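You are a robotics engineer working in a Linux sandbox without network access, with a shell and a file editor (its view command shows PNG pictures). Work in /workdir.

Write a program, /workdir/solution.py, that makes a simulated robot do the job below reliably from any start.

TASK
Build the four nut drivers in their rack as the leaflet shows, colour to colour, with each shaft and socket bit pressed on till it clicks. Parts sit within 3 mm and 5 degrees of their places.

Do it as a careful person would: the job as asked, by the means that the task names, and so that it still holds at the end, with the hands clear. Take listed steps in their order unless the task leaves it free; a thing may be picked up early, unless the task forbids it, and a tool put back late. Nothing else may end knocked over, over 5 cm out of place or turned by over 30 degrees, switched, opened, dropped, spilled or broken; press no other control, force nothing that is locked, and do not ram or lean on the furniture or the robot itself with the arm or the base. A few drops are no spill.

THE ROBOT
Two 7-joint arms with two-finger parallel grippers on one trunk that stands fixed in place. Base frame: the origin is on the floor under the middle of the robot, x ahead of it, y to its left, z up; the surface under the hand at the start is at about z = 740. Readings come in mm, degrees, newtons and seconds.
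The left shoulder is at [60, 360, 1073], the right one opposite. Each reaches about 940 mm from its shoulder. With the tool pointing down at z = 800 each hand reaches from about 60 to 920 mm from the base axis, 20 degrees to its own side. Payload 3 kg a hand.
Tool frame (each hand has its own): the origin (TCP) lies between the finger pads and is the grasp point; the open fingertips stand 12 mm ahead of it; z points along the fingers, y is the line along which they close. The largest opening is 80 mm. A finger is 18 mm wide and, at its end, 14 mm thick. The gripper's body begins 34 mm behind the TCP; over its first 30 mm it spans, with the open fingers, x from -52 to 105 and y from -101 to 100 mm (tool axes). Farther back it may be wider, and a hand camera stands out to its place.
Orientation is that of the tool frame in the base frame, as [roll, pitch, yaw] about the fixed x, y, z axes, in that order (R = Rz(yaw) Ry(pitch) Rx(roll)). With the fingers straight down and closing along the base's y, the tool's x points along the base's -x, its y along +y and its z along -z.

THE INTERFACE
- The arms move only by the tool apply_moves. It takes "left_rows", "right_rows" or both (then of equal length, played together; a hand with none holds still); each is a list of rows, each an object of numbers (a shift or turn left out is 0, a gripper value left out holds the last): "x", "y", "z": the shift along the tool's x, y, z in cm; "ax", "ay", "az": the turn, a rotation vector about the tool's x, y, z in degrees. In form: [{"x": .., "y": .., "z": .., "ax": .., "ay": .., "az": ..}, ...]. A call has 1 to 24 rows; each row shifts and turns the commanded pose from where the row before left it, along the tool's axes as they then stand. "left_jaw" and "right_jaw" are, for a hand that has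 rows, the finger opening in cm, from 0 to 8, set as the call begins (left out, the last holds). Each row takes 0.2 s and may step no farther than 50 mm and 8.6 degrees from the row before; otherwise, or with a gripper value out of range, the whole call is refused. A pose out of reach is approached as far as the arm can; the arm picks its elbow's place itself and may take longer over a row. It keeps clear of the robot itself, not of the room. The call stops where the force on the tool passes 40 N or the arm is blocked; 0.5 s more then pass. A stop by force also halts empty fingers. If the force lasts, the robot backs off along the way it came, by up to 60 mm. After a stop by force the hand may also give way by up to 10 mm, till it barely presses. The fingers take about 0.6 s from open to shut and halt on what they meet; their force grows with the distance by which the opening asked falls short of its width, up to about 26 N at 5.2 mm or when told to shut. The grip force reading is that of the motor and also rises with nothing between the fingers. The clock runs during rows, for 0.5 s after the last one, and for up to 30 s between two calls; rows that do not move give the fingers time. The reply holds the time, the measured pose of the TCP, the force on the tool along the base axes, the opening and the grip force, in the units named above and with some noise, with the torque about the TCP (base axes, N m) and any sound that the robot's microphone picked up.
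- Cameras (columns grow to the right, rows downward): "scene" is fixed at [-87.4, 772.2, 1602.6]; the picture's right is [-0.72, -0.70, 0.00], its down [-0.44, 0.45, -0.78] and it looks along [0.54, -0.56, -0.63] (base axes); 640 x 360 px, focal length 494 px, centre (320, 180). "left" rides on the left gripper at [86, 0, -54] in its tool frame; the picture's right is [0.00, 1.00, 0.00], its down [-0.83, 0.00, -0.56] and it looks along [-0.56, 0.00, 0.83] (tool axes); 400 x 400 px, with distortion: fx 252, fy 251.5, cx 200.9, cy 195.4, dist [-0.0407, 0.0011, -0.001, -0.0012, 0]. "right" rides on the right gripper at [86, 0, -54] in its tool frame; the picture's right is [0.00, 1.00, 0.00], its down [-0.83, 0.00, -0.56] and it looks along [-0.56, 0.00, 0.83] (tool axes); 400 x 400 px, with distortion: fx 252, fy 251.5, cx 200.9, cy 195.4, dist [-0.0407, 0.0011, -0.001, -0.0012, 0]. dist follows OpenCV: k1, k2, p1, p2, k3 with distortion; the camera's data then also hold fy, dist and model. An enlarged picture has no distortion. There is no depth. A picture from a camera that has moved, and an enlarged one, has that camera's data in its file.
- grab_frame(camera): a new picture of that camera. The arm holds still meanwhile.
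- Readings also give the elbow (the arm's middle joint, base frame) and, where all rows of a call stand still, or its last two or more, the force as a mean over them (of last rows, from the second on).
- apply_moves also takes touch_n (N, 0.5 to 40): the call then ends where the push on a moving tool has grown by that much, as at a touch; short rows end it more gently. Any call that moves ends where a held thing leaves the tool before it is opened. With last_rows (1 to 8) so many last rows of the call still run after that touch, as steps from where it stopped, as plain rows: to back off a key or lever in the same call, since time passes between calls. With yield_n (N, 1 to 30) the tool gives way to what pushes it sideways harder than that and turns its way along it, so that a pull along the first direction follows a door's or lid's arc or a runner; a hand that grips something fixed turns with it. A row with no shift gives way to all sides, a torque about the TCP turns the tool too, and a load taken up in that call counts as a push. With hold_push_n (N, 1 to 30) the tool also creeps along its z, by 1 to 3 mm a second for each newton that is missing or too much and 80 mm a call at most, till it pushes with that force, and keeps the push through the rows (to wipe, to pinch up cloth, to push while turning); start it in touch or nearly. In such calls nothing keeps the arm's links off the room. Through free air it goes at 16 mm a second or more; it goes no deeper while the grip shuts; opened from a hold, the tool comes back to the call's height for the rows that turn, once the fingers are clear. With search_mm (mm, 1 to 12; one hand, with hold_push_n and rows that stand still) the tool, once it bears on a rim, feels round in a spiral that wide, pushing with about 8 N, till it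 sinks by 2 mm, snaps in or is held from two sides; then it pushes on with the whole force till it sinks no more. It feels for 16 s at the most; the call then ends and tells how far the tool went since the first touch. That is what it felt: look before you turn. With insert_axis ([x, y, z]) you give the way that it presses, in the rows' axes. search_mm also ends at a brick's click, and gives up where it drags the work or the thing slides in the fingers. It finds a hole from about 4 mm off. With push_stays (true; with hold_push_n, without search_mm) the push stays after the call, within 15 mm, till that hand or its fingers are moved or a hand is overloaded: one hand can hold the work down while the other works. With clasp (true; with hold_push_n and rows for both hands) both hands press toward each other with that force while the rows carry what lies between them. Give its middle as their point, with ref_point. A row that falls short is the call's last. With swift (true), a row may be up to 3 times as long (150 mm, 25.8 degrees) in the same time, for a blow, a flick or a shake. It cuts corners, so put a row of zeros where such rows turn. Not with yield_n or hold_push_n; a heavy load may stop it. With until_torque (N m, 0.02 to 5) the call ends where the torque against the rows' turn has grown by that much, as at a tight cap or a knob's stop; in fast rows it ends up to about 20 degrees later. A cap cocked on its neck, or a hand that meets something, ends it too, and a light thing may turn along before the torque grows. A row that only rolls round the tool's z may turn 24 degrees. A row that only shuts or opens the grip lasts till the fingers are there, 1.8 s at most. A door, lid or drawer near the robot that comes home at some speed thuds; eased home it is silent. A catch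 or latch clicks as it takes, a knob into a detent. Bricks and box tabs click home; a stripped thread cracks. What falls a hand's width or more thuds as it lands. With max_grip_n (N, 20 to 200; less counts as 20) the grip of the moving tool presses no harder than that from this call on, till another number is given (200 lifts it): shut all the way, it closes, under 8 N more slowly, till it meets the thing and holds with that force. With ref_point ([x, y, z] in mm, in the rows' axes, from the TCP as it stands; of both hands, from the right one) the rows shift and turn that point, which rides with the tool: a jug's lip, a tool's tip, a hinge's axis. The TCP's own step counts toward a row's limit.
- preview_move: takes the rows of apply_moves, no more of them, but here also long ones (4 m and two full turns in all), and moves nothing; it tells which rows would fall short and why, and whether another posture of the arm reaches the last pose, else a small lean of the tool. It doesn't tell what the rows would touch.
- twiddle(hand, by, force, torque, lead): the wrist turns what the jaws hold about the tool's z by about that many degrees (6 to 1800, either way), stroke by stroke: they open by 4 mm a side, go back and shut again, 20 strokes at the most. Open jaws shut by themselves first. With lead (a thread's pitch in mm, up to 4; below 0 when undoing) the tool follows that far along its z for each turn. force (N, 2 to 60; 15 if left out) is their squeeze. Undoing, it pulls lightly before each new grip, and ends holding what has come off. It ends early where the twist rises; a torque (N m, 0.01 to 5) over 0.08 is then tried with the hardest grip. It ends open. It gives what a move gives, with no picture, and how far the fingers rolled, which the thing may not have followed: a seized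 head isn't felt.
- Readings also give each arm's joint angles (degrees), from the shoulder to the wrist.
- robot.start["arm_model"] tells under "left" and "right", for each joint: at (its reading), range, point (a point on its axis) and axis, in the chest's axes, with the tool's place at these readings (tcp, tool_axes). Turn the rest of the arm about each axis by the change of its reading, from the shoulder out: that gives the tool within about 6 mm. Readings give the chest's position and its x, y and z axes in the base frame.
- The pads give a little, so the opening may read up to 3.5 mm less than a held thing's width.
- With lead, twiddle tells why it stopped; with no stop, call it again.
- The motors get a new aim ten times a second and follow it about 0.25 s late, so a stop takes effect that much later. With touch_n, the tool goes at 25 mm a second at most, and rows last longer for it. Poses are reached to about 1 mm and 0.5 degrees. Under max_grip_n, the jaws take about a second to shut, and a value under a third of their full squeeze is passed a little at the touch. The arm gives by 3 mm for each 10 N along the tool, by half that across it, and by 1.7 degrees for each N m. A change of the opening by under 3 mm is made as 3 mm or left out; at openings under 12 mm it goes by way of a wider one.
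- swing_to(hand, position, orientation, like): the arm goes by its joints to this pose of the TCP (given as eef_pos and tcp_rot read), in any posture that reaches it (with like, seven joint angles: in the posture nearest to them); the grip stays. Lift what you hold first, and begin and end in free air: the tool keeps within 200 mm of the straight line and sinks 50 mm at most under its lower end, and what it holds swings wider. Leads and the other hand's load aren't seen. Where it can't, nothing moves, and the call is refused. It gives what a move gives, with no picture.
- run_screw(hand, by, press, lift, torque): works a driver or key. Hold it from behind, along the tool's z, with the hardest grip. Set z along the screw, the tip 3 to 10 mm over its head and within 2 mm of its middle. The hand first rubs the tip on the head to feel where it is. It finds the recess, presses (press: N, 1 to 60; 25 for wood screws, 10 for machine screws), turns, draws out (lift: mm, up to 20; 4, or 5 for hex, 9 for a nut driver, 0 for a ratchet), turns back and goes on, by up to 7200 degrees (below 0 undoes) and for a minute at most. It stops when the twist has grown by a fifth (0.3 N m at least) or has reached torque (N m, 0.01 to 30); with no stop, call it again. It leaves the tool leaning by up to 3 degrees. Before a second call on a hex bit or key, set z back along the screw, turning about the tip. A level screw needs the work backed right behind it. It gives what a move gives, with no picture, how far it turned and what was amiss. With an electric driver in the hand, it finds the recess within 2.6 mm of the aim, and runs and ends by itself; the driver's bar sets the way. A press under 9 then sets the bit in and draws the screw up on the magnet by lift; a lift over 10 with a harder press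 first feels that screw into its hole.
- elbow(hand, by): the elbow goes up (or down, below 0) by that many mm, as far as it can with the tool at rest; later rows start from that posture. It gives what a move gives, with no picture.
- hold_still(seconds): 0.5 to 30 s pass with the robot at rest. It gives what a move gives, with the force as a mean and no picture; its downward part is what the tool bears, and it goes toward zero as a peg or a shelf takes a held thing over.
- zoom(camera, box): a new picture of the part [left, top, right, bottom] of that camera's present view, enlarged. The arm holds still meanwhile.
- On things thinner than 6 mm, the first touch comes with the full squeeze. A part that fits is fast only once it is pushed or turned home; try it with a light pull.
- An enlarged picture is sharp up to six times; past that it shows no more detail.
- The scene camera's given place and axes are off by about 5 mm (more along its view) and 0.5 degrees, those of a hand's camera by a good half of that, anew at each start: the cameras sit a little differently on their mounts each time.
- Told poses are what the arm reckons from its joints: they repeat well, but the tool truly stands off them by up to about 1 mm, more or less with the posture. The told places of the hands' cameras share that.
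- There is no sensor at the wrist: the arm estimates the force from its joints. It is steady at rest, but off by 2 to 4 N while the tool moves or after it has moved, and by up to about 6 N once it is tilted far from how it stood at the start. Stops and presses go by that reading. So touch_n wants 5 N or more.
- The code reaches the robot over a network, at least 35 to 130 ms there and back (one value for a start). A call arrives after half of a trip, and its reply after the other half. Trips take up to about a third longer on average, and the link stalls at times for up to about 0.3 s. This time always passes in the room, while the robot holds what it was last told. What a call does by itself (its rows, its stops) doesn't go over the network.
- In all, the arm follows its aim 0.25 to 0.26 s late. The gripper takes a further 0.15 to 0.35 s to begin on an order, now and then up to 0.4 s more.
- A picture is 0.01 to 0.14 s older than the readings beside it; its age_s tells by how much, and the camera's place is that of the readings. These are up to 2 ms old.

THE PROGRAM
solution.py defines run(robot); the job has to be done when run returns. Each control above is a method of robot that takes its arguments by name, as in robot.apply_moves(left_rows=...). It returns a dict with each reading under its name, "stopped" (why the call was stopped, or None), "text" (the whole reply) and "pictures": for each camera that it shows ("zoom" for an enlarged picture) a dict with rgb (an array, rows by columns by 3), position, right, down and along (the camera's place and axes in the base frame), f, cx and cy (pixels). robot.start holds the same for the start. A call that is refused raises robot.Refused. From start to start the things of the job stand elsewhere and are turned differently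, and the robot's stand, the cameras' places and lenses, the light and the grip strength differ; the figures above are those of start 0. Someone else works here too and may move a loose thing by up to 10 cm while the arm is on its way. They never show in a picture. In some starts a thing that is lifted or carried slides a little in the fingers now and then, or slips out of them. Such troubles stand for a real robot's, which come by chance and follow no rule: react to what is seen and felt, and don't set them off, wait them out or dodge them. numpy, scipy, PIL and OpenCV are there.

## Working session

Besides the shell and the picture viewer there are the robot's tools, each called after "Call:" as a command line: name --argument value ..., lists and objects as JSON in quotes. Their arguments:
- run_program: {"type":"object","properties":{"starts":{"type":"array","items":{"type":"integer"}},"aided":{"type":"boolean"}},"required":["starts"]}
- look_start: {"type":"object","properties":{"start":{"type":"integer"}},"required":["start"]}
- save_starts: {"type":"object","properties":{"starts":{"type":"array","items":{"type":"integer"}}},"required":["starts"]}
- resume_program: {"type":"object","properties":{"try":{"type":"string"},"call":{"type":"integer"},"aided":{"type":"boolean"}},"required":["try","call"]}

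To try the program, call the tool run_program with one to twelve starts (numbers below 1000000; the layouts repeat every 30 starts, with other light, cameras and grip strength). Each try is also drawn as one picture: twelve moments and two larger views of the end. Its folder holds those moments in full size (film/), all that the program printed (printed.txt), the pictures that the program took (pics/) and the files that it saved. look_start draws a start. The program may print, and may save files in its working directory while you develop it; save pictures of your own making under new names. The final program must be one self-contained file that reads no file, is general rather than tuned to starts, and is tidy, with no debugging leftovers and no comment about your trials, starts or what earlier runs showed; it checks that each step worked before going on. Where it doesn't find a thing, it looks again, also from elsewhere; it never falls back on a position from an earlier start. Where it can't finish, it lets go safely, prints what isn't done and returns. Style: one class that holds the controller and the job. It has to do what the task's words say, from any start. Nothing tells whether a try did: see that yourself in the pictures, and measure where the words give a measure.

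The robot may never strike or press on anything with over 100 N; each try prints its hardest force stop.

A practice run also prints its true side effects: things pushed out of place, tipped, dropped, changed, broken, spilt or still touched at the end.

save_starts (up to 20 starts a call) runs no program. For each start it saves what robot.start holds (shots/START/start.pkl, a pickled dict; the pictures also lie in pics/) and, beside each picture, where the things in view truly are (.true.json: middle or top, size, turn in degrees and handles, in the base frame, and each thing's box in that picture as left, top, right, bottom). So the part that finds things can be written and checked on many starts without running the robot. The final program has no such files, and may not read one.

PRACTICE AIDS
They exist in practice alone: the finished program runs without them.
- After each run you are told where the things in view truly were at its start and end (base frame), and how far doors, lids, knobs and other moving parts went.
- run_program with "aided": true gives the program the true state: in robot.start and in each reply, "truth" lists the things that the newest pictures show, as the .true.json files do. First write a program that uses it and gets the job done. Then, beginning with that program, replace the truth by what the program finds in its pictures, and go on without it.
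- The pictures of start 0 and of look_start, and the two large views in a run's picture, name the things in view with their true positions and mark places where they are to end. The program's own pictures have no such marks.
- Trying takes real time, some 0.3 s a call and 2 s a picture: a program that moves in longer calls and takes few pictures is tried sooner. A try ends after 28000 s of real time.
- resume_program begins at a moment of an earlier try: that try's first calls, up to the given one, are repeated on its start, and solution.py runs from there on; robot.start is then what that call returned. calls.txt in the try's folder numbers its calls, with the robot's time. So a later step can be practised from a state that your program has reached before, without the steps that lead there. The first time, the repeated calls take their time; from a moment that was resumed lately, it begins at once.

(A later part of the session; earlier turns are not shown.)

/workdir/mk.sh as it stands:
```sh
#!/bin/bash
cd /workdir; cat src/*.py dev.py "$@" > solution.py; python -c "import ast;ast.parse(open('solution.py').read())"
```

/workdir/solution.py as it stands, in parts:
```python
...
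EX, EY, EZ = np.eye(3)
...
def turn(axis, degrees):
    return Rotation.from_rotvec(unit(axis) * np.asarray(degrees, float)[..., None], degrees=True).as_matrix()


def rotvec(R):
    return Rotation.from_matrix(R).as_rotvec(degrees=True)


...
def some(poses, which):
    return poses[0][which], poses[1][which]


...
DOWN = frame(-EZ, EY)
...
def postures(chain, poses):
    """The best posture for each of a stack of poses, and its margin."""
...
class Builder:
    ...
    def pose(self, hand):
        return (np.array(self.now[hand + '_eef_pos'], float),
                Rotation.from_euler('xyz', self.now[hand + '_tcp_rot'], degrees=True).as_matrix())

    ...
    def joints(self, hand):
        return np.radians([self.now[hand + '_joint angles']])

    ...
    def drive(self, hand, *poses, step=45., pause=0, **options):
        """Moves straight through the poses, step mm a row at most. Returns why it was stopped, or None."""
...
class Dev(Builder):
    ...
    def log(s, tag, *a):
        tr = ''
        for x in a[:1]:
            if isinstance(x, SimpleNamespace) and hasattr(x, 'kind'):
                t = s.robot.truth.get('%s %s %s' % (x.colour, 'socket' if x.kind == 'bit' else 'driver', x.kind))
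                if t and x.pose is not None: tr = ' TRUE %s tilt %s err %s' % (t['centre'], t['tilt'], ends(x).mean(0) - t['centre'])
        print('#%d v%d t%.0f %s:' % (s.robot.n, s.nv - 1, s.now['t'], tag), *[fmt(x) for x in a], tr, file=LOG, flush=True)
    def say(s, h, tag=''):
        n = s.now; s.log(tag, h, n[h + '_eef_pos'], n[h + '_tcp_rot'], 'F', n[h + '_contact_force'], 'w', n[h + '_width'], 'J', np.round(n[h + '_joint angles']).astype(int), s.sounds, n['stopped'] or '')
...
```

```bash
cd /workdir; cat runs/021_start0/log.txt | grep -v "IK diff" | sed -n '18,200p' | cut -c1-290
```

```text
#56 v23 t113 found: <yellow bit loose [ 593.17 -313.    746.85] ax [-0.3   0.95 -0.  ] m []>  TRUE [592.0, -312.0, 747.0] tilt 90 err [ 0.72  0.43 -0.15]
#56 v23 t113 strays: <green bit unseen None ax None m []> [] 
#56 v23 t113 strays: <green bit unseen None ax None m []> [[0.15 [ 699.76 -306.09  757.  ]]] 
#62 v25 t126 identify: <green bit  [ 697.25 -310.93  746.63] ax [-0.93  0.37  0.01] m [0.91, 0.88]> [[b 0.42] [b 0.44] [b 0.86] [b 0.89]] 0.88  TRUE [695.0, -311.0, 748.0] tilt 90 err [ 0.86  0.63 -1.35]
#62 v25 t126 found: <green bit loose [ 697.21 -311.1   747.65] ax [-0.93  0.37  0.  ] m []>  TRUE [695.0, -311.0, 748.0] tilt 90 err [ 0.82  0.46 -0.35]
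#62 v25 t126 strays: <blue bit unseen None ax None m []> [[0.17 [505.45  43.51 757.  ]]] 
#67 v27 t140 identify: <blue bit  [505.57  43.24 756.74] ax [-0.48 -0.88  0.04] m [0.89, 0.74]> [[b 0.30] [s 0.37] [b 0.60] [b 0.82]] 0.74  TRUE [505.0, 42.0, 758.0] tilt 90 err [-0.15 -0.07 -1.2 ]
#67 v27 t140 found: <blue bit loose [505.6   43.34 758.1 ] ax [-0.48 -0.88  0.  ] m []>  TRUE [505.0, 42.0, 758.0] tilt 90 err [-0.12  0.02  0.1 ]
#67 v27 t140 plan: <green bit loose [ 697.21 -311.1   747.65] ax [-0.93  0.37  0.  ] m []> right False -11.67 ([ 702.31 -313.15  753.65] [180.   -0.  158.1]) 20.30 5.50 [-5.5 -0.   6. ]  TRUE [695.0, -311.0, 748.0] tilt 90 err [ 0.82  0.46 -0.35]
#73 v28 t158 refit: <green bit loose [ 696.35 -311.3   747.57] ax [-0.92  0.38  0.01] m [0.88]> ([ 707.42 -315.2   747.65] [  0.9 -90.  -22.8])  TRUE [695.0, -311.0, 748.0] tilt 90 err [-0.04  0.28 -0.41]
#76 v28 t162 grip: right [701.50 -313.70 753.70] [179.80 -0.60 157.20] F [-0.90 0.00 0.90] w 14.70 J [ 15  45 -12 102  16  34  17]   
#78 v28 t164 put down: ([557.97 -59.91 762.84] [180.    0.1   0.1]) 12.73 
#82 v28 t176 down: right [558.90 -60.70 762.80] [179.90 0.10 0.30] F [-0.20 0.00 0.40] w 14.70 J [   8   39   21  117  -28   29 -130]  stopped in row 8 (right hand): the force on the tool changed by as much as was asked; the commanded pose now lies on the row's line, as far along as the to
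#86 v29 t179 refit: <green bit loose [564.69 -61.72 756.56] ax [1.   0.01 0.01] m [0.86]> ([553.51 -60.71 756.65] [-90.  -45.  -89.9])  TRUE [565.0, -62.0, 757.0] tilt 90 err [ 1.19  0.29 -0.43]
#86 v29 t179 plan: <red handle loose [ 631.6  -243.83  761.91] ax [1.   0.01 0.01] m [0.78]> right True -0.10 ([ 631.57 -243.83  763.91] [ 180.     0.9 -179.6]) 38.00 46 [46. -0.  2.]  TRUE [630.0, -245.0, 762.0] tilt 90 err [ 1.6   1.17 -0.09]
#90 v30 t188 refit: <red handle loose [ 630.46 -244.66  761.55] ax [ 1.    0.   -0.01] m [0.87]> ([ 585.6  -244.17  761.22] [   0.   -89.1 -179.6])  TRUE [630.0, -245.0, 762.0] tilt 90 err [ 0.46  0.34 -0.45]
#96 v30 t195 grip: right [630.30 -244.50 763.50] [-180.00 -0.80 -179.80] F [0.10 -0.50 0.10] w 24.40 J [ 18  36  -6 118   8  27   6]   
#98 v30 t197 meeting: [-2.25 ([520.94  30.03 899.  ] [-70.  90.   0.]) ([ 0.  0. 81.] [180.   0. -45.])] 
#99 v30 t199 SETBACK: build it slipped out of the fingers 
#102 v31 t205 strays: <red handle unseen [ 629.02 -238.75  896.75] ax [ 1.    0.03 -0.03] m [0.87]> [[0.10 [ 627.46 -242.33  757.  ]]]  TRUE [632.0, -245.0, 762.0] tilt 90 err [ -2.98   6.25 134.75]
#107 v33 t217 identify: <red handle  [ 632.85 -243.73  758.38] ax [1.   0.01 0.01] m [0.9, 0.91]> [[h 0.59] [h 0.61] [h 0.91] [h 0.91]] 0.58  TRUE [632.0, -245.0, 762.0] tilt 90 err [ 0.85  1.27 -3.62]
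#107 v33 t217 found: <red handle loose [ 632.83 -243.78  758.52] ax [1.   0.01 0.01] m [0.87]>  TRUE [632.0, -245.0, 762.0] tilt 90 err [ 0.83  1.22 -3.48]
#107 v33 t217 plan: <red handle loose [ 632.83 -243.78  758.52] ax [1.   0.01 0.01] m [0.87]> right True -1.19 ([ 632.81 -243.78  762.52] [ 180.     0.3 -179.3]) 38.00 46 [46. -0.  4.]  TRUE [632.0, -245.0, 762.0] tilt 90 err [ 0.83  1.22 -3.48]
#111 v34 t225 refit: <red handle loose [ 633.03 -244.76  758.68] ax [1.   0.01 0.01] m [0.88]> ([ 586.83 -244.31  758.29] [  -0.   -89.7 -179.3])  TRUE [632.0, -245.0, 762.0] tilt 90 err [ 1.03  0.24 -3.32]
#118 v34 t233 grip: right [633.20 -244.70 762.10] [-179.90 1.00 -179.40] F [-0.10 0.00 0.00] w 24.40 J [ 18  36  -6 118   7  25   6] thud  
#120 v34 t235 meeting: [-2.39 ([520.94  30.03 899.  ] [-70.  90.   0.]) ([ 0.  0. 81.] [180.   0. -45.])] 
#126 v36 t249 offered: <red handle held [522.33  32.64 897.73] ax [0.01 0.01 1.  ] m [0.64, 0.76]> [ 0.63  0.26 -0.85] [-1.   -0.01  0.01] [[-0.61  0.06 -0.08] [0.94 1.28 1.  ]]  TRUE [521.0, 31.0, 897.0] tilt 1 err [1.33 1.64 0.73]
#129 v36 t254 grip: left [521.40 31.60 931.30] [-179.50 -0.10 159.80] F [0.40 0.70 0.20] w 25.10 J [-21  26  59 122 -29  48  35] thud  
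#135 v36 t269 observer: ([600.49 -37.37 933.37] [ 180.   36. -105.]) 17.44 
#140 v38 t276 compare: <red handle held [643.05 126.98 851.6 ] ax [0. 0. 1.] m [0.85, 0.79]> <dark rack  [644.78 126.2  794.98] ax [ 0. -0.  1.] m [0.97, 0.81]> [[-0.12 -0.09  0.01] [-0.37 -1.64  0.83]]  TRUE [644.0, 127.0, 852.0] tilt 0 err [-0.95 -0.02 -0.4 ]
#140 v38 t276 grip: [ 1.23  0.11 79.89] [ 0.14  0.   80.57] [-0.01  0.   -1.  ] [ 1.17  0.34 -0.01] 
#147 v38 t286 touch -0.2: left [645.40 125.50 841.70] [179.70 0.10 135.00] F [0.50 1.20 1.80] w 24.90 J [-22  45  48 106 -45  49   4]  stopped in row 16 (left hand): the force on the tool changed by as much as was asked; the commanded pose now lies on the row's line, as far along as the to
#152 v40 t289 compare: <red handle loose [645.55 125.63 807.42] ax [0. 0. 1.] m [0.78, 0.82]> <dark rack  [644.72 125.04 794.98] ax [ 0. -0.  1.] m [None, 0.99]> [[-0.09  0.1   0.04] [ 0.75 -0.85 -0.03]]  TRUE [646.0, 126.0, 808.0] tilt 0 err [-0.45 -0.37 -0.58]
#152 v40 t289 check: <red handle loose [645.55 125.63 807.42] ax [0. 0. 1.] m [0.78, 0.82]> [ 0.62  0.37 -0.56]  TRUE [646.0, 126.0, 808.0] tilt 0 err [-0.45 -0.37 -0.58]
#152 v40 t289 plan: <yellow handle loose [630.25 239.58 761.87] ax [1.   0.   0.01] m [0.87]> left False -13.04 ([630.2  240.62 767.78] [170.   -0.5   0.1]) 34.00 46.00 [-46.   0.   6.]  TRUE [630.0, 240.0, 762.0] tilt 90 err [ 0.25 -0.42 -0.13]
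#156 v41 t304 refit: <yellow handle loose [629.39 238.98 761.59] ax [1.   0.   0.01] m [0.86]> ([584.25 239.46 761.51] [  0.2 -89.5 180. ])  TRUE [630.0, 240.0, 762.0] tilt 90 err [-0.61 -1.02 -0.41]
#160 v41 t309 grip: left [629.40 240.10 767.40] [170.10 -0.90 0.00] F [0.50 2.80 0.60] w 24.60 J [ -52   67   62  114  -71   48 -131]   
#162 v41 t311 put down: ([532.55 320.08 767.91] [180.   -0.4  30.1]) 5.26 
#165 v41 t319 down: left [532.80 320.10 767.10] [-179.90 -0.60 30.00] F [0.10 0.40 2.20] w 24.40 J [-63  52  59 134 -76  44 -95]   
#169 v42 t322 refit: <yellow handle loose [533.93 317.07 761.96] ax [0.87 0.5  0.  ] m [0.9]> ([492.95 297.01 762.  ] [-90.  -45.  -59.9])  TRUE [534.0, 319.0, 762.0] tilt 90 err [-0.07 -1.93 -0.04]
#169 v42 t322 plan: <yellow handle loose [533.93 317.07 761.96] ax [0.87 0.5  0.  ] m [0.9]> left True 1.80 ([533.93 317.07 763.96] [-180.     0.2 -150.2]) 38.00 46 [46.  0.  2.]  TRUE [534.0, 319.0, 762.0] tilt 90 err [-0.07 -1.93 -0.04]
#173 v43 t333 refit: <yellow handle loose [534.19 318.54 761.81] ax [ 0.87  0.49 -0.01] m [0.9]> ([494.02 294.21 761.78] [-89.7 -45.  -60.4])  TRUE [534.0, 319.0, 762.0] tilt 90 err [ 0.19 -0.46 -0.19]
#178 v43 t338 grip: left [534.70 318.00 763.40] [-179.80 -0.30 -150.20] F [0.20 1.70 1.00] w 24.90 J [-34  32  32 136 -46  22  67]   
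#180 v43 t341 meeting: [-3.82 ([570.94  30.11 939.  ] [90. 90.  0.]) ([ 0.  0. 81.] [180.   0. -45.])] 
#186 v45 t357 offered: <yellow handle held [571.32  27.35 939.45] ax [0. 0. 1.] m [0.53, 0.76]> [-0.31  0.24  1.43] [-1.  0. -0.] [[-0.36  0.14 -0.12] [-0.02 -1.33  1.41]]  TRUE [571.0, 29.0, 939.0] tilt 0 err [ 0.32 -1.65  0.45]
#189 v45 t362 grip: right [571.80 28.30 972.70] [-179.70 -0.20 179.80] F [-0.20 -0.40 0.00] w 25.70 J [ -2  30  45 102 -24  58  53]   
#192 v45 t365 SETBACK: build the left hand has no clear way 
#192 v45 t365 SETBACK: build the left hand has no clear way 
#192 v45 t365 SETBACK: build the left hand has no clear way 
#192 v45 t365 put down: ([565.3   20.1  829.66] [-180.     0.  -179.9]) 12.71 
#192 v45 t365 SETBACK: put_down the left hand has no clear way 
#192 v45 t365 put down: ([565.3   20.1  829.66] [-180.     0.  -179.9]) 12.71 
#192 v45 t365 SETBACK: put_down the left hand has no clear way 
#192 v45 t365 plan: <green handle loose [ 631.04 -179.04  761.93] ax [1.   0.01 0.01] m [0.77]> right True -1.61 ([ 631.   -180.17  768.33] [ 170.     0.4 -179.7]) 38.00 46 [46.  -0.   6.5]  TRUE [630.0, -180.0, 762.0] tilt 90 err [ 1.04  0.96 -0.07]
#192 v45 t365 SETBACK: build the left hand has no clear way 
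#192 v45 t365 plan: <green handle loose [ 631.04 -179.04  761.93] ax [1.   0.01 0.01] m [0.77]> right True -1.61 ([ 631.   -180.17  768.33] [ 170.     0.4 -179.7]) 38.00 46 [46.  -0.   6.5]  TRUE [630.0, -180.0, 762.0] tilt 90 err [ 1.04  0.96 -0.07]
#192 v45 t365 SETBACK: build the left hand has no clear way 
#192 v45 t365 plan: <green handle loose [ 631.04 -179.04  761.93] ax [1.   0.01 0.01] m [0.77]> right True -1.61 ([ 631.   -180.17  768.33] [ 170.     0.4 -179.7]) 38.00 46 [46.  -0.   6.5]  TRUE [630.0, -180.0, 762.0] tilt 90 err [ 1.04  0.96 -0.07]
#192 v45 t365 SETBACK: build the left hand has no clear way 
#192 v45 t365 put down: ([565.3   20.1  829.66] [-180.     0.  -179.9]) 12.71 
#192 v45 t365 SETBACK: put_down the left hand has no clear way 
#192 v45 t365 put down: ([565.3   20.1  829.66] [-180.     0.  -179.9]) 12.71 
#192 v45 t365 SETBACK: put_down the left hand has no clear way 
#192 v45 t365 plan: <blue handle loose [630.87 304.09 761.91] ax [ 1.   -0.    0.02] m [0.75]> left True 2.00 ([630.84 304.09 763.91] [180.    1.  179.9]) 38.00 46 [46. -0.  2.]  TRUE [630.0, 305.0, 762.0] tilt 90 err [ 0.87 -0.91 -0.09]
#197 v46 t383 refit: <blue handle loose [629.29 304.94 761.6 ] ax [ 1.    0.   -0.01] m [0.69]> ([584.88 304.15 761.09] [  0.3 -89.  179.6])  TRUE [630.0, 305.0, 762.0] tilt 90 err [-0.71 -0.06 -0.4 ]
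#202 v46 t389 grip: left [629.60 304.90 763.00] [-179.90 -0.50 179.90] F [0.60 0.80 1.20] w 24.40 J [-21  39  25 118 -32  30  27]   
#204 v46 t391 meeting: [-3.82 ([570.94  30.11 939.  ] [90. 90.  0.]) ([ 0.  0. 81.] [180.   0. -45.])] 
#210 v48 t406 offered: <blue handle held [571.41  26.85 939.65] ax [0. 0. 1.] m [0.61, 0.66]> [-1.45  0.16  1.53] [-1.  0. -0.] [[-0.32  0.23 -0.25] [ 0.01 -2.06  2.53]]  TRUE [571.0, 28.0, 939.0] tilt 0 err [ 0.41 -1.15  0.65]
#216 v48 t414 grip: right [571.50 28.80 972.00] [-179.70 0.00 -179.90] F [-0.20 -2.10 -0.20] w 24.90 J [  0  28  42 103 -23  58  51] thud  
#219 v48 t417 SETBACK: build the left hand has no clear way 
#224 v48 t432 observer: ([601.39  96.26 933.1 ] [180.  36. 105.]) 17.43 
#230 v50 t442 compare: <blue handle held [644.06 -66.   852.81] ax [-0. -0.  1.] m [0.34, 0.76]> <dark rack  [644.47 -65.64 794.92] ax [ 0. -0.  1.] m [0.52, 0.96]> [[-0.17  0.2   0.25] [-0.8   1.79  0.43]]  TRUE [644.0, -66.0, 853.0] tilt 0 err [ 0.06 -0.   -0.19]
#230 v50 t442 grip: [ 0.15 -0.26 78.59] [ 0.25  0.   80.88] [ 0.  0. -1.] [ 0.03  0.51 -0.07] 
#237 v50 t452 touch 0.3: right [645.40 -65.40 840.80] [179.80 0.00 -135.10] F [-1.70 -1.10 5.90] w 24.90 J [ -9  45  40 101 -37  49   4]   
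#242 v52 t455 compare: <blue handle loose [646.95 -64.44 806.04] ax [0. 0. 1.] m [0.55, 0.78]> <dark rack  [645.2  -66.24 794.99] ax [ 0. -0.  1.] m [0.97, None]> [[-0.14 -0.13  0.07] [ 1.16  1.88 -1.44]]  TRUE [645.0, -65.0, 808.0] tilt 0 err [ 1.95  0.56 -1.96]
#242 v52 t455 check: <blue handle loose [646.95 -64.44 806.04] ax [0. 0. 1.] m [0.55, 0.78]> [ 1.69  1.78 -1.95]  TRUE [645.0, -65.0, 808.0] tilt 0 err [ 1.95  0.56 -1.96]
Traceback (most recent call last):
  File "solution.py", line 1490, in run
    try: d.work()
         ~~~~~~^^
  File "solution.py", line 1431, in work
    any(self.attempt(self.build, part) for _ in range(3))
    ~~~^^^^^^^^^^^^^^^^^^^^^^^^^^^^^^^^^^^^^^^^^^^^^^^^^^
  File "solution.py", line 1431, in <genexpr>
    any(self.attempt(self.build, part) for _ in range(3))
        ~~~~~~~~~~~~^^^^^^^^^^^^^^^^^^
  File "solution.py", line 1398, in attempt
    step(*arguments)
    ~~~~^^^^^^^^^^^^
  File "solution.py", line 1385, in build
    if self.held[hand].grip[1][2, 2] > -.8:
       ~~~~~~~~~^^^^^^
KeyError: None
```

View /workdir/runs/021_start0/film.png

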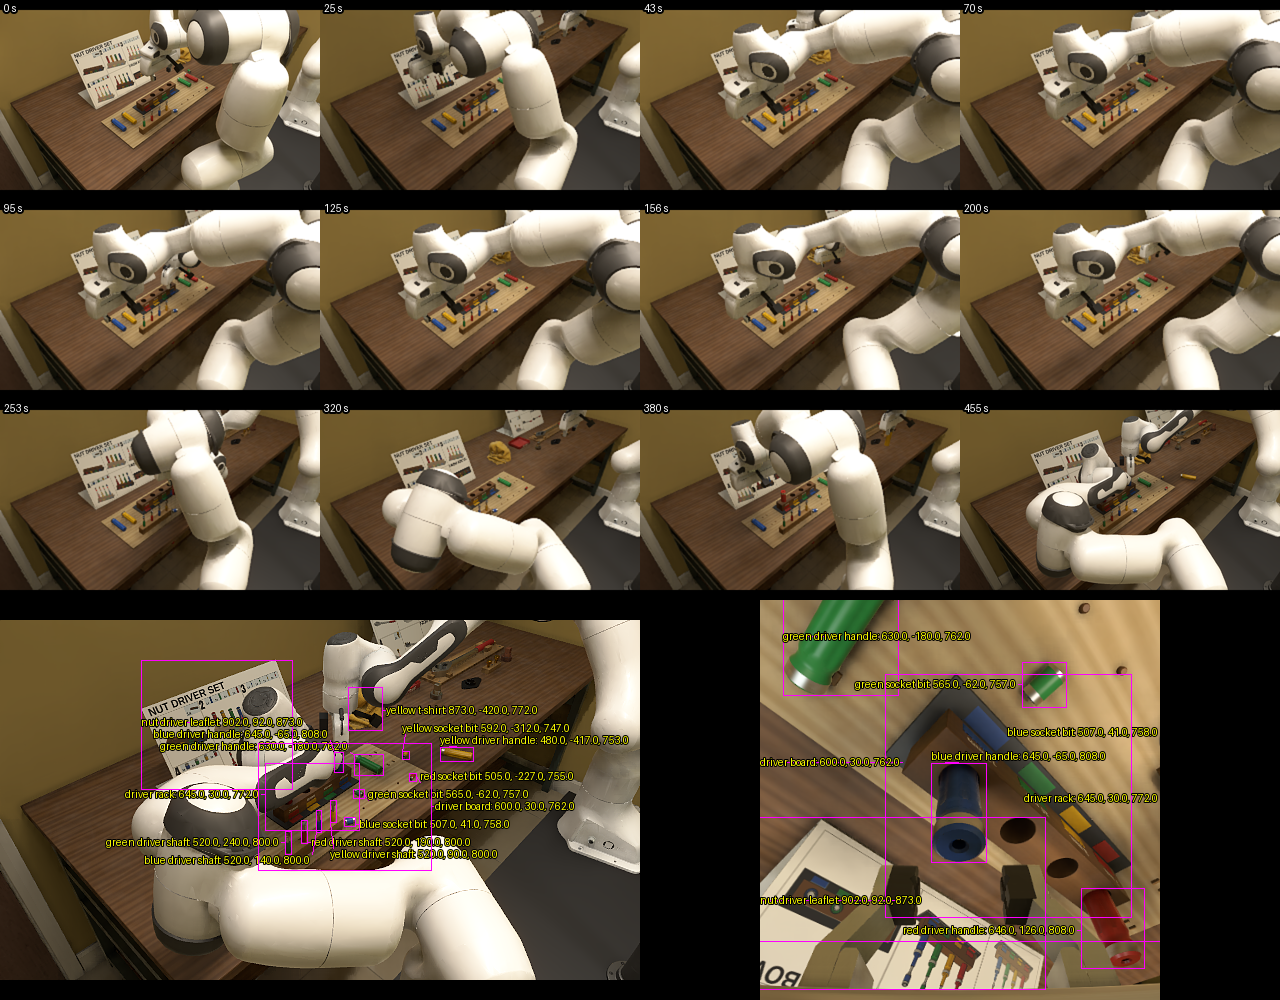

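```bash
cd /workdir; ls -l --time-style=full-iso runs/021_start0 | head -20; ls -l --time-style=full-iso runs/021_start0/pics | awk '{print $7,$9}' | sed -n '1~14p'; grep "IK diff" runs/021_start0/log.txt | cut -c1-220; sed -n '185,196p' runs/021_start0/calls.txt | cut -c1-200
```

```text
total 13360
-rw-r--r-- 1 agent agent    5310 1970-01-01 00:00:00.000000000 +0000 calls.txt
drwxr-xr-x 2 agent agent    4096 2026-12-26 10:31:01.647724682 +0000 film
-rw-r--r-- 1 agent agent 1544806 1970-01-01 00:00:00.000000000 +0000 film.png
-rw-r--r-- 1 agent agent   19441 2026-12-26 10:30:27.503723050 +0000 log.txt
drwxr-xr-x 2 agent agent    4096 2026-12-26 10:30:26.905130698 +0000 pics
-rw-r--r-- 1 agent agent     957 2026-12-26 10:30:27.483723049 +0000 printed.txt
-rw-r--r-- 1 agent agent   80894 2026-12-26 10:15:14.300670853 +0000 solution.py
-rw-r--r-- 1 agent agent  227129 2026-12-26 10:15:21.357991060 +0000 v000.pkl
-rw-r--r-- 1 agent agent  218823 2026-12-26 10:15:25.477235688 +0000 v001.pkl
-rw-r--r-- 1 agent agent  227322 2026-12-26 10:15:37.601726315 +0000 v002.pkl
-rw-r--r-- 1 agent agent  230134 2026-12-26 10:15:38.446606484 +0000 v003.pkl
-rw-r--r-- 1 agent agent  197533 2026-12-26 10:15:39.282779660 +0000 v004.pkl
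-rw-r--r-- 1 agent agent  194074 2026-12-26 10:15:51.752267881 +0000 v005.pkl
-rw-r--r-- 1 agent agent  200221 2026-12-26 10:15:57.251262195 +0000 v006.pkl
-rw-r--r-- 1 agent agent  222420 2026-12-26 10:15:58.126598189 +0000 v007.pkl
-rw-r--r-- 1 agent agent  239308 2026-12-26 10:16:15.494181759 +0000 v008.pkl
-rw-r--r-- 1 agent agent  208246 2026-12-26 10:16:16.175906025 +0000 v009.pkl
-rw-r--r-- 1 agent agent  199155 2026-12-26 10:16:16.805335892 +0000 v010.pkl
-rw-r--r-- 1 agent agent  195117 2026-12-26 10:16:29.816289340 +0000 v011.pkl
 
00:00:00.000000000 012_zoom.png
00:00:00.000000000 029_zoom.png
00:00:00.000000000 053_zoom.png
00:00:00.000000000 077_zoom.png
00:00:00.000000000 128_right.png
00:00:00.000000000 171_zoom.png
00:00:00.000000000 222_zoom.png
00:00:00.000000000 282_zoom.png
#15 v5 t25   travel (IK diff [-24.   2.  27.  -0. -11.   1.   7.], margin 37): left [687.30 260.10 985.90] [-180.00 0.30 -0.40] F [0.60 -0.50 -0.70] w 80.10 J [ -13   22   24  104  -10   56 -165]   
#25 v10 t46   travel (IK diff [-24.   6.  30.  -1. -16.   3.   9.], margin 61): right [646.60 -33.90 1018.60] [-179.90 0.10 -0.10] F [-0.20 -1.50 -1.10] w 80.10 J [  -5   30   41   92  -21   66 -138]   
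#27 v11 t49   travel (IK diff [-28.   5.  32.  -1. -17.   3.  11.], margin 45): right [691.80 -198.20 986.50] [179.90 0.20 -0.10] F [-0.90 -0.60 -0.90] w 80.10 J [ -19   28   38  100  -20   60 -153]   
#31 v13 t56   travel (IK diff [-27.  -2.  25.  -0.  16.   1. -13.], margin 22): right [420.30 -429.90 1058.70] [179.70 0.00 179.90] F [-1.10 -0.60 0.20] w 80.10 J [-34 -34  21 151  14  62 -22]   
#32 v13 t60   travel (IK diff [-26.   4.  29.  -0. -15.   2.   9.], margin 65): left [591.80 30.40 958.40] [179.90 0.00 -180.00] F [0.10 1.10 0.00] w 80.10 J [ -1  24  36 108 -18  53  43]   
#63 v25 t131   travel (IK diff [-27.   4.  26.  -1. -16.   2.  11.], margin 35): left [502.80 41.80 870.20] [-180.00 0.00 -135.10] F [0.60 1.10 -0.30] w 80.10 J [  0  22  35 128 -21  36  95]   
#66 v26 t140   travel (IK diff [-52.  17.  53.  -3. -39.  10.  26.], margin 45): left [493.00 31.70 881.80] [179.90 0.00 45.00] F [0.80 0.10 0.60] w 80.10 J [-24  34  62 126 -43  45 -69]   
#69 v27 t149   travel (IK diff [-45.  -5.  42.  -1.  27.   3. -23.], margin 22): left [420.60 430.60 1060.00] [180.00 0.10 179.90] F [-0.20 -0.20 0.20] w 80.10 J [-45 -37  32 150  21  64 -29]   
#99 v30 t199   travel (IK diff [  16.  -10.  -32.  -13. -125.  -24.  179.], margin 32): right [628.90 -238.80 898.70] [178.50 -2.00 -178.20] F [-0.30 -0.40 -0.80] w 0.00 J [ 19  20  -7 119   6  43   6] thud stopped in ro
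#124 v34 t249   travel (IK diff [-54.  11.  57.  -1. -21.   3.  14.], margin 53): left [521.70 33.10 990.30] [-179.90 0.20 159.70] F [-0.40 0.00 0.70] w 38.90 J [-28  20  67 120 -22  54  30] thud  
#134 v36 t265   travel (IK diff [-32.  -3.  30.  -1.  19.   2. -16.], margin 22): right [420.80 -430.10 1060.30] [-180.00 0.10 -179.90] F [-0.90 0.60 -0.40] w 34.30 J [-39 -35  26 151  17  62 -25] thud  
#135 v36 t269   travel (IK diff [-45.  14.  51.  -2. -38.   9.  24.], margin 64): left [643.00 126.40 901.10] [179.90 0.10 135.00] F [0.90 0.80 0.50] w 24.90 J [-26  39  53 108 -39  53   1] thud  
#155 v40 t304   travel (IK diff [-63.  36.  64.  -5. -84.  23.  52.], margin 23): left [629.80 247.80 811.90] [169.70 -0.50 0.00] F [-0.20 1.60 -0.40] w 35.00 J [ -56   65   67  116  -67   52 -133]   
#163 v41 t316   travel (IK diff [-76.  29.  69.  -6. -76.  28.  50.], margin 32): left [532.60 319.50 797.70] [-179.90 -0.60 30.00] F [-0.30 0.00 0.00] w 24.40 J [-66  49  64 135 -72  46 -98]   
#171 v42 t331   travel (IK diff [-48.   6.  43.  -2. -41.   5.  30.], margin 32): left [534.10 316.60 808.80] [-179.90 0.40 -150.00] F [0.20 1.50 1.20] w 34.50 J [-38  24  38 139 -38  25  62]   
#182 v43 t351   travel (IK diff [-55.  64.  60.   7. -87. -57.  40.], margin 52): left [570.90 30.20 939.30] [75.30 90.00 -14.70] F [1.50 2.20 -0.20] w 24.90 J [ -56   94   78  128   11   18 -112]   
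#184 v43 t357   travel (IK diff [-28.   7.  33.  -1. -16.   2.   9.], margin 73): right [571.30 28.60 1029.60] [179.90 0.10 -179.70] F [0.40 -1.40 -0.20] w 39.40 J [ -5  26  49 100 -21  64  50]   
#195 v45 t382   travel (IK diff [-34.   4.  32.  -2. -33.   4.  22.], margin 51): left [630.00 303.90 809.00] [-179.90 0.90 179.90] F [0.60 0.20 1.00] w 34.80 J [-25  33  29 121 -30  32  26]   
#206 v46 t400   travel (IK diff [-53.  60.  60.   6. -76. -56.  32.], margin 52): left [571.10 29.70 938.50] [-69.80 90.00 -159.80] F [1.70 3.00 -1.00] w 24.40 J [ -55   90   78  128   21   19 -120]   
#208 v46 t406   travel (IK diff [-25.   6.  29.  -1. -13.   2.   8.], margin 73): right [570.70 28.30 1030.10] [-179.80 0.00 -179.90] F [-0.90 -1.50 1.70] w 38.70 J [ -2  25  45 100 -19  64  49] thud  
#223 v48 t428   travel (IK diff [-124.   93.  134.   -4.  -41.   21.   35.], margin 22): left [420.20 430.20 1059.40] [-179.90 -0.20 -179.90] F [-0.60 -0.20 -0.20] w 34.30 J [-124   61  124  147  -47   82   29] thud  
#224 v48 t432   travel (IK diff [-30.   9.  35.  -2. -27.   6.  16.], margin 69): right [644.20 -65.90 900.70] [179.70 0.10 -135.20] F [-0.10 -0.10 -0.50] w 24.90 J [-12  39  44 102 -33  53   2] thud  
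#227 v48 t441   travel (IK diff [ -70.   58.   70.   -1. -131.    9.   87.], margin 48): left [601.80 96.00 933.80] [179.80 36.00 104.70] F [1.00 0.90 0.20] w 79.60 J [-57  73  80 124 -71  38 -17] thud  
185 357.3 s zoom
186 357.4 s zoom
187 358.6 s apply_moves
188 361.1 s apply_moves
189 362.3 s apply_moves
190 363.4 s apply_moves
191 364.4 s apply_moves
192 365.4 s apply_moves
193 374.3 s apply_moves
194 379.7 s apply_moves
195 381.9 s apply_moves
196 383.1 s apply_moves
```

```bash
cd /workdir; for d in runs/019_*; do ls -l --time-style=full-iso $d/solution.py $d/log.txt | awk '{print $7,$9}'; done; cat > x6.py <<'E'
def run(robot):
    d = Dev(robot); data = []
    def swing(h, pose):
        q = postures(d.chain[h], some(pose, None))[0][0]; t = d.now['t']; q0 = d.joints(h)[0]
        try:
            r = d.robot.swing_to(hand=h, position=pose[0].tolist(), orientation=Rotation.from_matrix(pose[1]).as_euler('xyz', degrees=True).tolist(), like=np.degrees(q).tolist())
        except robot.Refused as e:
            d.log('refused', e); return
        d.now.update(r); d.aim[h] = d.pose(h)
        d.log('swing', h, 'dt', r['t'] - t, 'dq', np.degrees(q - q0).round(), 'miss', np.degrees(d.joints(h)[0] - q).round(1), d.pose(h)[0] - pose[0], rotvec(d.pose(h)[1] @ pose[1].T), r['stopped'], r['text'][:200].replace('\n', ' '))
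    h = 'left'
    park = np.array([420, 430, 1060.]), DOWN
    meet = np.array([570, 30, 960.]), turn(EZ, -90) @ turn(EY, -90) @ DOWN
    swing('right', (park[0] * (1, -1, 1), DOWN))
    swing(h, park); swing(h, meet); swing(h, park); swing(h, (np.array([630, 240, 950.]), turn(EZ, 180) @ DOWN)); swing(h, (np.array([630, 220, 950.]), turn(EZ, 175) @ DOWN)); swing(h, park)
    for goal in (meet, park, (np.array([630, 240, 950.]), turn(EZ, 170) @ DOWN), (np.array([500, 0, 1000.]), turn(EZ, 20) @ DOWN), park):
        q0, p0, t = d.joints(h), d.aim[h], d.now['t']; d.drive(h, goal); data.append((q0, p0, goal, d.joints(h))); d.say(h, 'rows %.1f' % (d.now['t'] - t))
        d.log('elbow', d.now['left_elbow']); t = d.now['t']
        d.now.update(d.robot.elbow(hand=h, by=200)); d.say(h, 'elbow %.1f' % (d.now['t'] - t)); d.log('elbow', d.now['left_elbow'], np.degrees(postures(d.chain[h], some(goal, None))[0]).round(), d.now['text'][:150].replace('\n', ' '))
    pickle.dump((d.chain[h], data), open('rows.pkl', 'wb'))
E
./mk.sh x6.py
```

```text
09:56:14.503568226 runs/019_start1/solution.py
09:56:12.071863452 runs/019_start11/solution.py
09:56:17.162481748 runs/019_start26/solution.py
09:56:17.050250391 runs/019_start5/solution.pyls: cannot access 'runs/019_start1/log.txt': No such file or directory
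ls: cannot access 'runs/019_start11/log.txt': No such file or directory
ls: cannot access 'runs/019_start26/log.txt': No such file or directory
ls: cannot access 'runs/019_start5/log.txt': No such file or directory
```

Call:
run_program --starts '[0]'

```text
start 0: the program ran to its end; ended at 49 s after 17 calls; force stops 0; side effects: none; picture: runs/022_start0/film.png
truly, at the start (base frame, mm): red driver handle middle [630.0, -245.0, 762.0], turned -90.0 degrees; yellow driver handle middle [630.0, 240.0, 762.0], turned -90.0 degrees; green driver handle middle [630.0, -180.0, 762.0], turned -90.0 degrees; blue driver handle middle [630.0, 305.0, 762.0], turned -90.0 degrees; red driver shaft middle [520.0, 190.0, 800.0], turned -90.0 degrees; red socket bit middle [504.0, -227.0, 755.0], turned 94.0 degrees; yellow driver shaft middle [520.0, 90.0, 800.0], turned -90.0 degrees; yellow socket bit middle [592.0, -312.0, 747.0], turned 107.0 degrees; green driver shaft middle [520.0, 240.0, 800.0], turned -90.0 degrees; green socket bit middle [695.0, -311.0, 748.0], turned 158.0 degrees; blue driver shaft middle [520.0, 140.0, 800.0], turned -90.0 degrees; blue socket bit middle [505.0, 42.0, 758.0], turned -104.0 degrees; driver board middle [600.0, 30.0, 762.0], turned -90.0 degrees; driver rack middle [645.0, 30.0, 772.0], turned -90.0 degrees; nut driver leaflet middle [902.0, 92.0, 873.0], turned -93.0 degrees
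truly, at the end (base frame, mm): red driver handle middle [630.0, -245.0, 762.0], turned -90.0 degrees; yellow driver handle middle [630.0, 240.0, 762.0], turned -90.0 degrees; green driver handle middle [630.0, -180.0, 762.0], turned -90.0 degrees; blue driver handle middle [630.0, 305.0, 762.0], turned -90.0 degrees; red driver shaft middle [520.0, 190.0, 800.0], turned -90.0 degrees; red socket bit middle [504.0, -227.0, 755.0], turned 94.0 degrees; yellow driver shaft middle [520.0, 90.0, 800.0], turned -90.0 degrees; yellow socket bit middle [592.0, -312.0, 747.0], turned 107.0 degrees; green driver shaft middle [520.0, 240.0, 800.0], turned -90.0 degrees; green socket bit middle [695.0, -311.0, 748.0], turned 158.0 degrees; blue driver shaft middle [520.0, 140.0, 800.0], turned -90.0 degrees; blue socket bit middle [505.0, 42.0, 758.0], turned -104.0 degrees
```

```bash
cd /workdir; cut -c1-330 runs/022_start0/log.txt
```

```text
#1 v-1 t1 swing: right dt 1.40 dq [-13. -18. -11.  18.  -4.   1. -21.] miss [ 0.3  0.2 -0.4 -0.2 -0.2  0.1  0.3] [ 0.2 -0.2 -0.3] [ 0.   0.1 -0.2] None t: 1.4 left_eef_pos: [510.7, 137.9, 1026.4] left_tcp_rot: [-180.0, 0.0, -180.0] left_contact_force: [0.7, 0.1, -0.2] left_torque: [-0.07, 0.04, 0.0] left_width: 80.1 left_gripper
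#2 v-1 t3 swing: left dt 1.70 dq [-21. -27. -16.  20.  -7.   7. -32.] miss [-0.1 -0.1  0.1  0.1  0.  -0.  -0.2] [ 0.  -0.4  0.3] [-0.  -0.1 -0.2] None t: 3.1 left_eef_pos: [420.0, 429.6, 1060.3] left_tcp_rot: [-180.0, 0.1, 179.8] left_contact_force: [1.7, -0.6, 0.0] left_torque: [0.03, 0.02, -0.01] left_width: 80.1 left_gripper_
#3 v-1 t7 swing: left dt 4.20 dq [   0.   59.   26.  -29.  105.   16. -144.] miss [-0.   0.   0.  -0.1 -0.2  0.   0.4] [ 0.  -0.3  0. ] [ 0.04  0.2  -0.2 ] None t: 7.3 left_eef_pos: [570.0, 29.7, 960.0] left_tcp_rot: [-101.5, 89.8, 168.3] left_contact_force: [1.7, 3.6, 0.0] left_torque: [-0.17, 0.25, 0.1] left_width: 80.1 left_g
#4 v-1 t11 swing: left dt 4.10 dq [   0.  -59.  -26.   29. -105.  -16.  144.] miss [-0.5  0.   0.5  0.1  0.1 -0.  -0.2] [-0.2  0.  -0.1] [ 0.1  0.1 -0.1] None t: 11.4 left_eef_pos: [419.8, 430.0, 1059.9] left_tcp_rot: [179.9, -0.1, 179.9] left_contact_force: [1.7, -1.1, 0.4] left_torque: [0.01, -0.02, 0.05] left_width: 80.1 left
#5 v-1 t16 swing: left dt 4.60 dq [  14.   46.    8.  -32.    7.  -14. -162.] miss [-2.2 -0.1  2.1  0.1 -0.7 -0.1  0.6] [-0.3  0.3 -0.5] [-0.  0.  0.] None t: 16.0 left_eef_pos: [629.7, 240.3, 949.5] left_tcp_rot: [180.0, 0.0, 0.0] left_contact_force: [-0.2, 0.2, 0.9] left_torque: [-0.18, -0.07, 0.03] left_width: 80.1 left_gripp
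#6 v-1 t17 swing: left dt 0.80 dq [ 3.  1. -1. -1.  0.  0. -4.] miss [-2.5  0.1  2.6 -0.  -1.  -0.1  0.8] [ 0.4 -0.3 -0.4] [-0.01 -0.1   0.1 ] None t: 16.8 left_eef_pos: [630.4, 219.7, 949.6] left_tcp_rot: [-180.0, -0.1, -4.9] left_contact_force: [0.2, 0.9, -0.1] left_torque: [-0.12, -0.15, -0.02] left_width: 80.1 left_gripper_f
#7 v-1 t22 swing: left dt 4.70 dq [-12. -47. -12.  33.  -5.  14. 165.] miss [-1.   0.   1.   0.1  0.4 -0.1 -0.3] [ 0.1 -0.5 -0.1] [ 0.1 -0.  -0. ] None t: 21.5 left_eef_pos: [420.1, 429.5, 1059.9] left_tcp_rot: [179.9, 0.0, 180.0] left_contact_force: [1.0, 1.0, 0.8] left_torque: [-0.05, -0.06, 0.12] left_width: 80.1 left_gripper
#8 v-1 t26 rows 4.3: left [570.20 30.80 962.20] [20.60 90.00 -69.20] F [2.50 0.40 -0.80] w 80.10 J [ 130  -67 -105  125   59   32 -142]   
#8 v-1 t26 elbow: [312.10 540.20 1178.10] 
#9 v-1 t28 elbow 1.7: left [569.70 30.30 962.20] [3.80 90.00 -86.00] F [1.90 2.50 -0.40] w 80.10 J [ 158  -32 -140  123   92   66 -151]   
#9 v-1 t28 elbow: [284.90 393.10 1307.00] [[  -0.   27.   16.  123.   99.   77. -151.]] t: 27.5 left_eef_pos: [569.7, 30.3, 962.2] left_tcp_rot: [3.8, 90.0, -86.0] left_contact_force: [1.9, 2.5, -0.4] left_torque: [-0.23, 0.26, 0.06] left 
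#10 v-1 t32 rows 4.4: left [420.60 429.50 1058.80] [179.90 -0.10 180.00] F [0.20 1.00 0.60] w 80.10 J [ 114   48 -131  149   36   72  -42]   
#10 v-1 t32 elbow: [33.90 152.00 1323.00] 
#11 v-1 t34 elbow 1.6: left [420.20 429.90 1058.90] [179.90 -0.10 180.00] F [-0.40 1.30 0.00] w 80.10 J [ 150   33 -162  151   11   61  -20]   
#11 v-1 t34 elbow: [-20.10 285.00 1380.20] [[ -0. -32. -10. 151.  -6.  61.  -6.]] t: 33.5 left_eef_pos: [420.2, 429.9, 1058.9] left_tcp_rot: [179.9, -0.1, 180.0] left_contact_force: [-0.4, 1.3, 0.0] left_torque: [-0.24, -0.11, 0.1]  
#12 v-1 t38 rows 5.0: left [610.80 258.10 959.60] [-179.90 -0.10 -25.80] F [0.10 0.80 0.50] w 80.10 J [  80   99 -106  117   91  108  119]   
#12 v-1 t38 elbow: [193.10 62.90 1047.90] 
#13 v-1 t40 elbow 1.0: left [610.50 258.50 960.00] [179.90 -0.10 -25.80] F [0.50 0.30 0.70] w 80.10 J [  81   95 -104  117   88  105  119]   
#13 v-1 t40 elbow: [189.20 60.00 1066.80] [[  13.   14.   -2.  119.    1.   47. -179.]] t: 39.5 left_eef_pos: [610.5, 258.5, 960.0] left_tcp_rot: [179.9, -0.1, -25.8] left_contact_force: [0.5, 0.3, 0.7] left_torque: [-0.12, -0.11, 0.14] l 
#14 v-1 t43 rows 3.7: left [499.50 0.90 1001.20] [-180.00 0.00 -160.50] F [1.60 1.10 0.50] w 80.10 J [ 111   77 -100  114   74   94   15]   
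#14 v-1 t43 elbow: [26.10 45.80 1156.90] 
#15 v-1 t45 elbow 2.0: left [499.60 0.50 1000.20] [-180.00 -0.10 -160.20] F [0.00 1.20 -0.60] w 80.10 J [107  23 -72 118  26  57  41]   
#15 v-1 t45 elbow: [93.00 197.90 1354.00] [[ 28.   8.  12. 119.  -2.  53.  61.]] t: 45.2 left_eef_pos: [499.6, 0.5, 1000.2] left_tcp_rot: [-180.0, -0.1, -160.2] left_contact_force: [0.0, 1.2, -0.6] left_torque: [-0.17, -0.09, 0.05] 
#16 v-1 t48 rows 2.6: left [419.50 429.70 1058.80] [-179.90 0.00 179.80] F [0.90 -1.00 0.10] w 80.10 J [ 128   40 -142  150   26   66  -33]   
#16 v-1 t48 elbow: [6.10 208.80 1357.10] 
#17 v-1 t49 elbow 1.1: left [419.90 430.30 1059.30] [179.90 -0.10 -180.00] F [0.00 -0.20 -0.10] w 80.10 J [ 140   36 -152  151   18   63  -26]   
#17 v-1 t49 elbow: [-10.00 250.00 1372.40] [[ -0. -32. -10. 151.  -6.  61.  -6.]] t: 48.9 left_eef_pos: [419.9, 430.3, 1059.3] left_tcp_rot: [179.9, -0.1, -180.0] left_contact_force: [0.0, -0.2, -0.1] left_torque: [-0.09, -0.08, 0.0 
```

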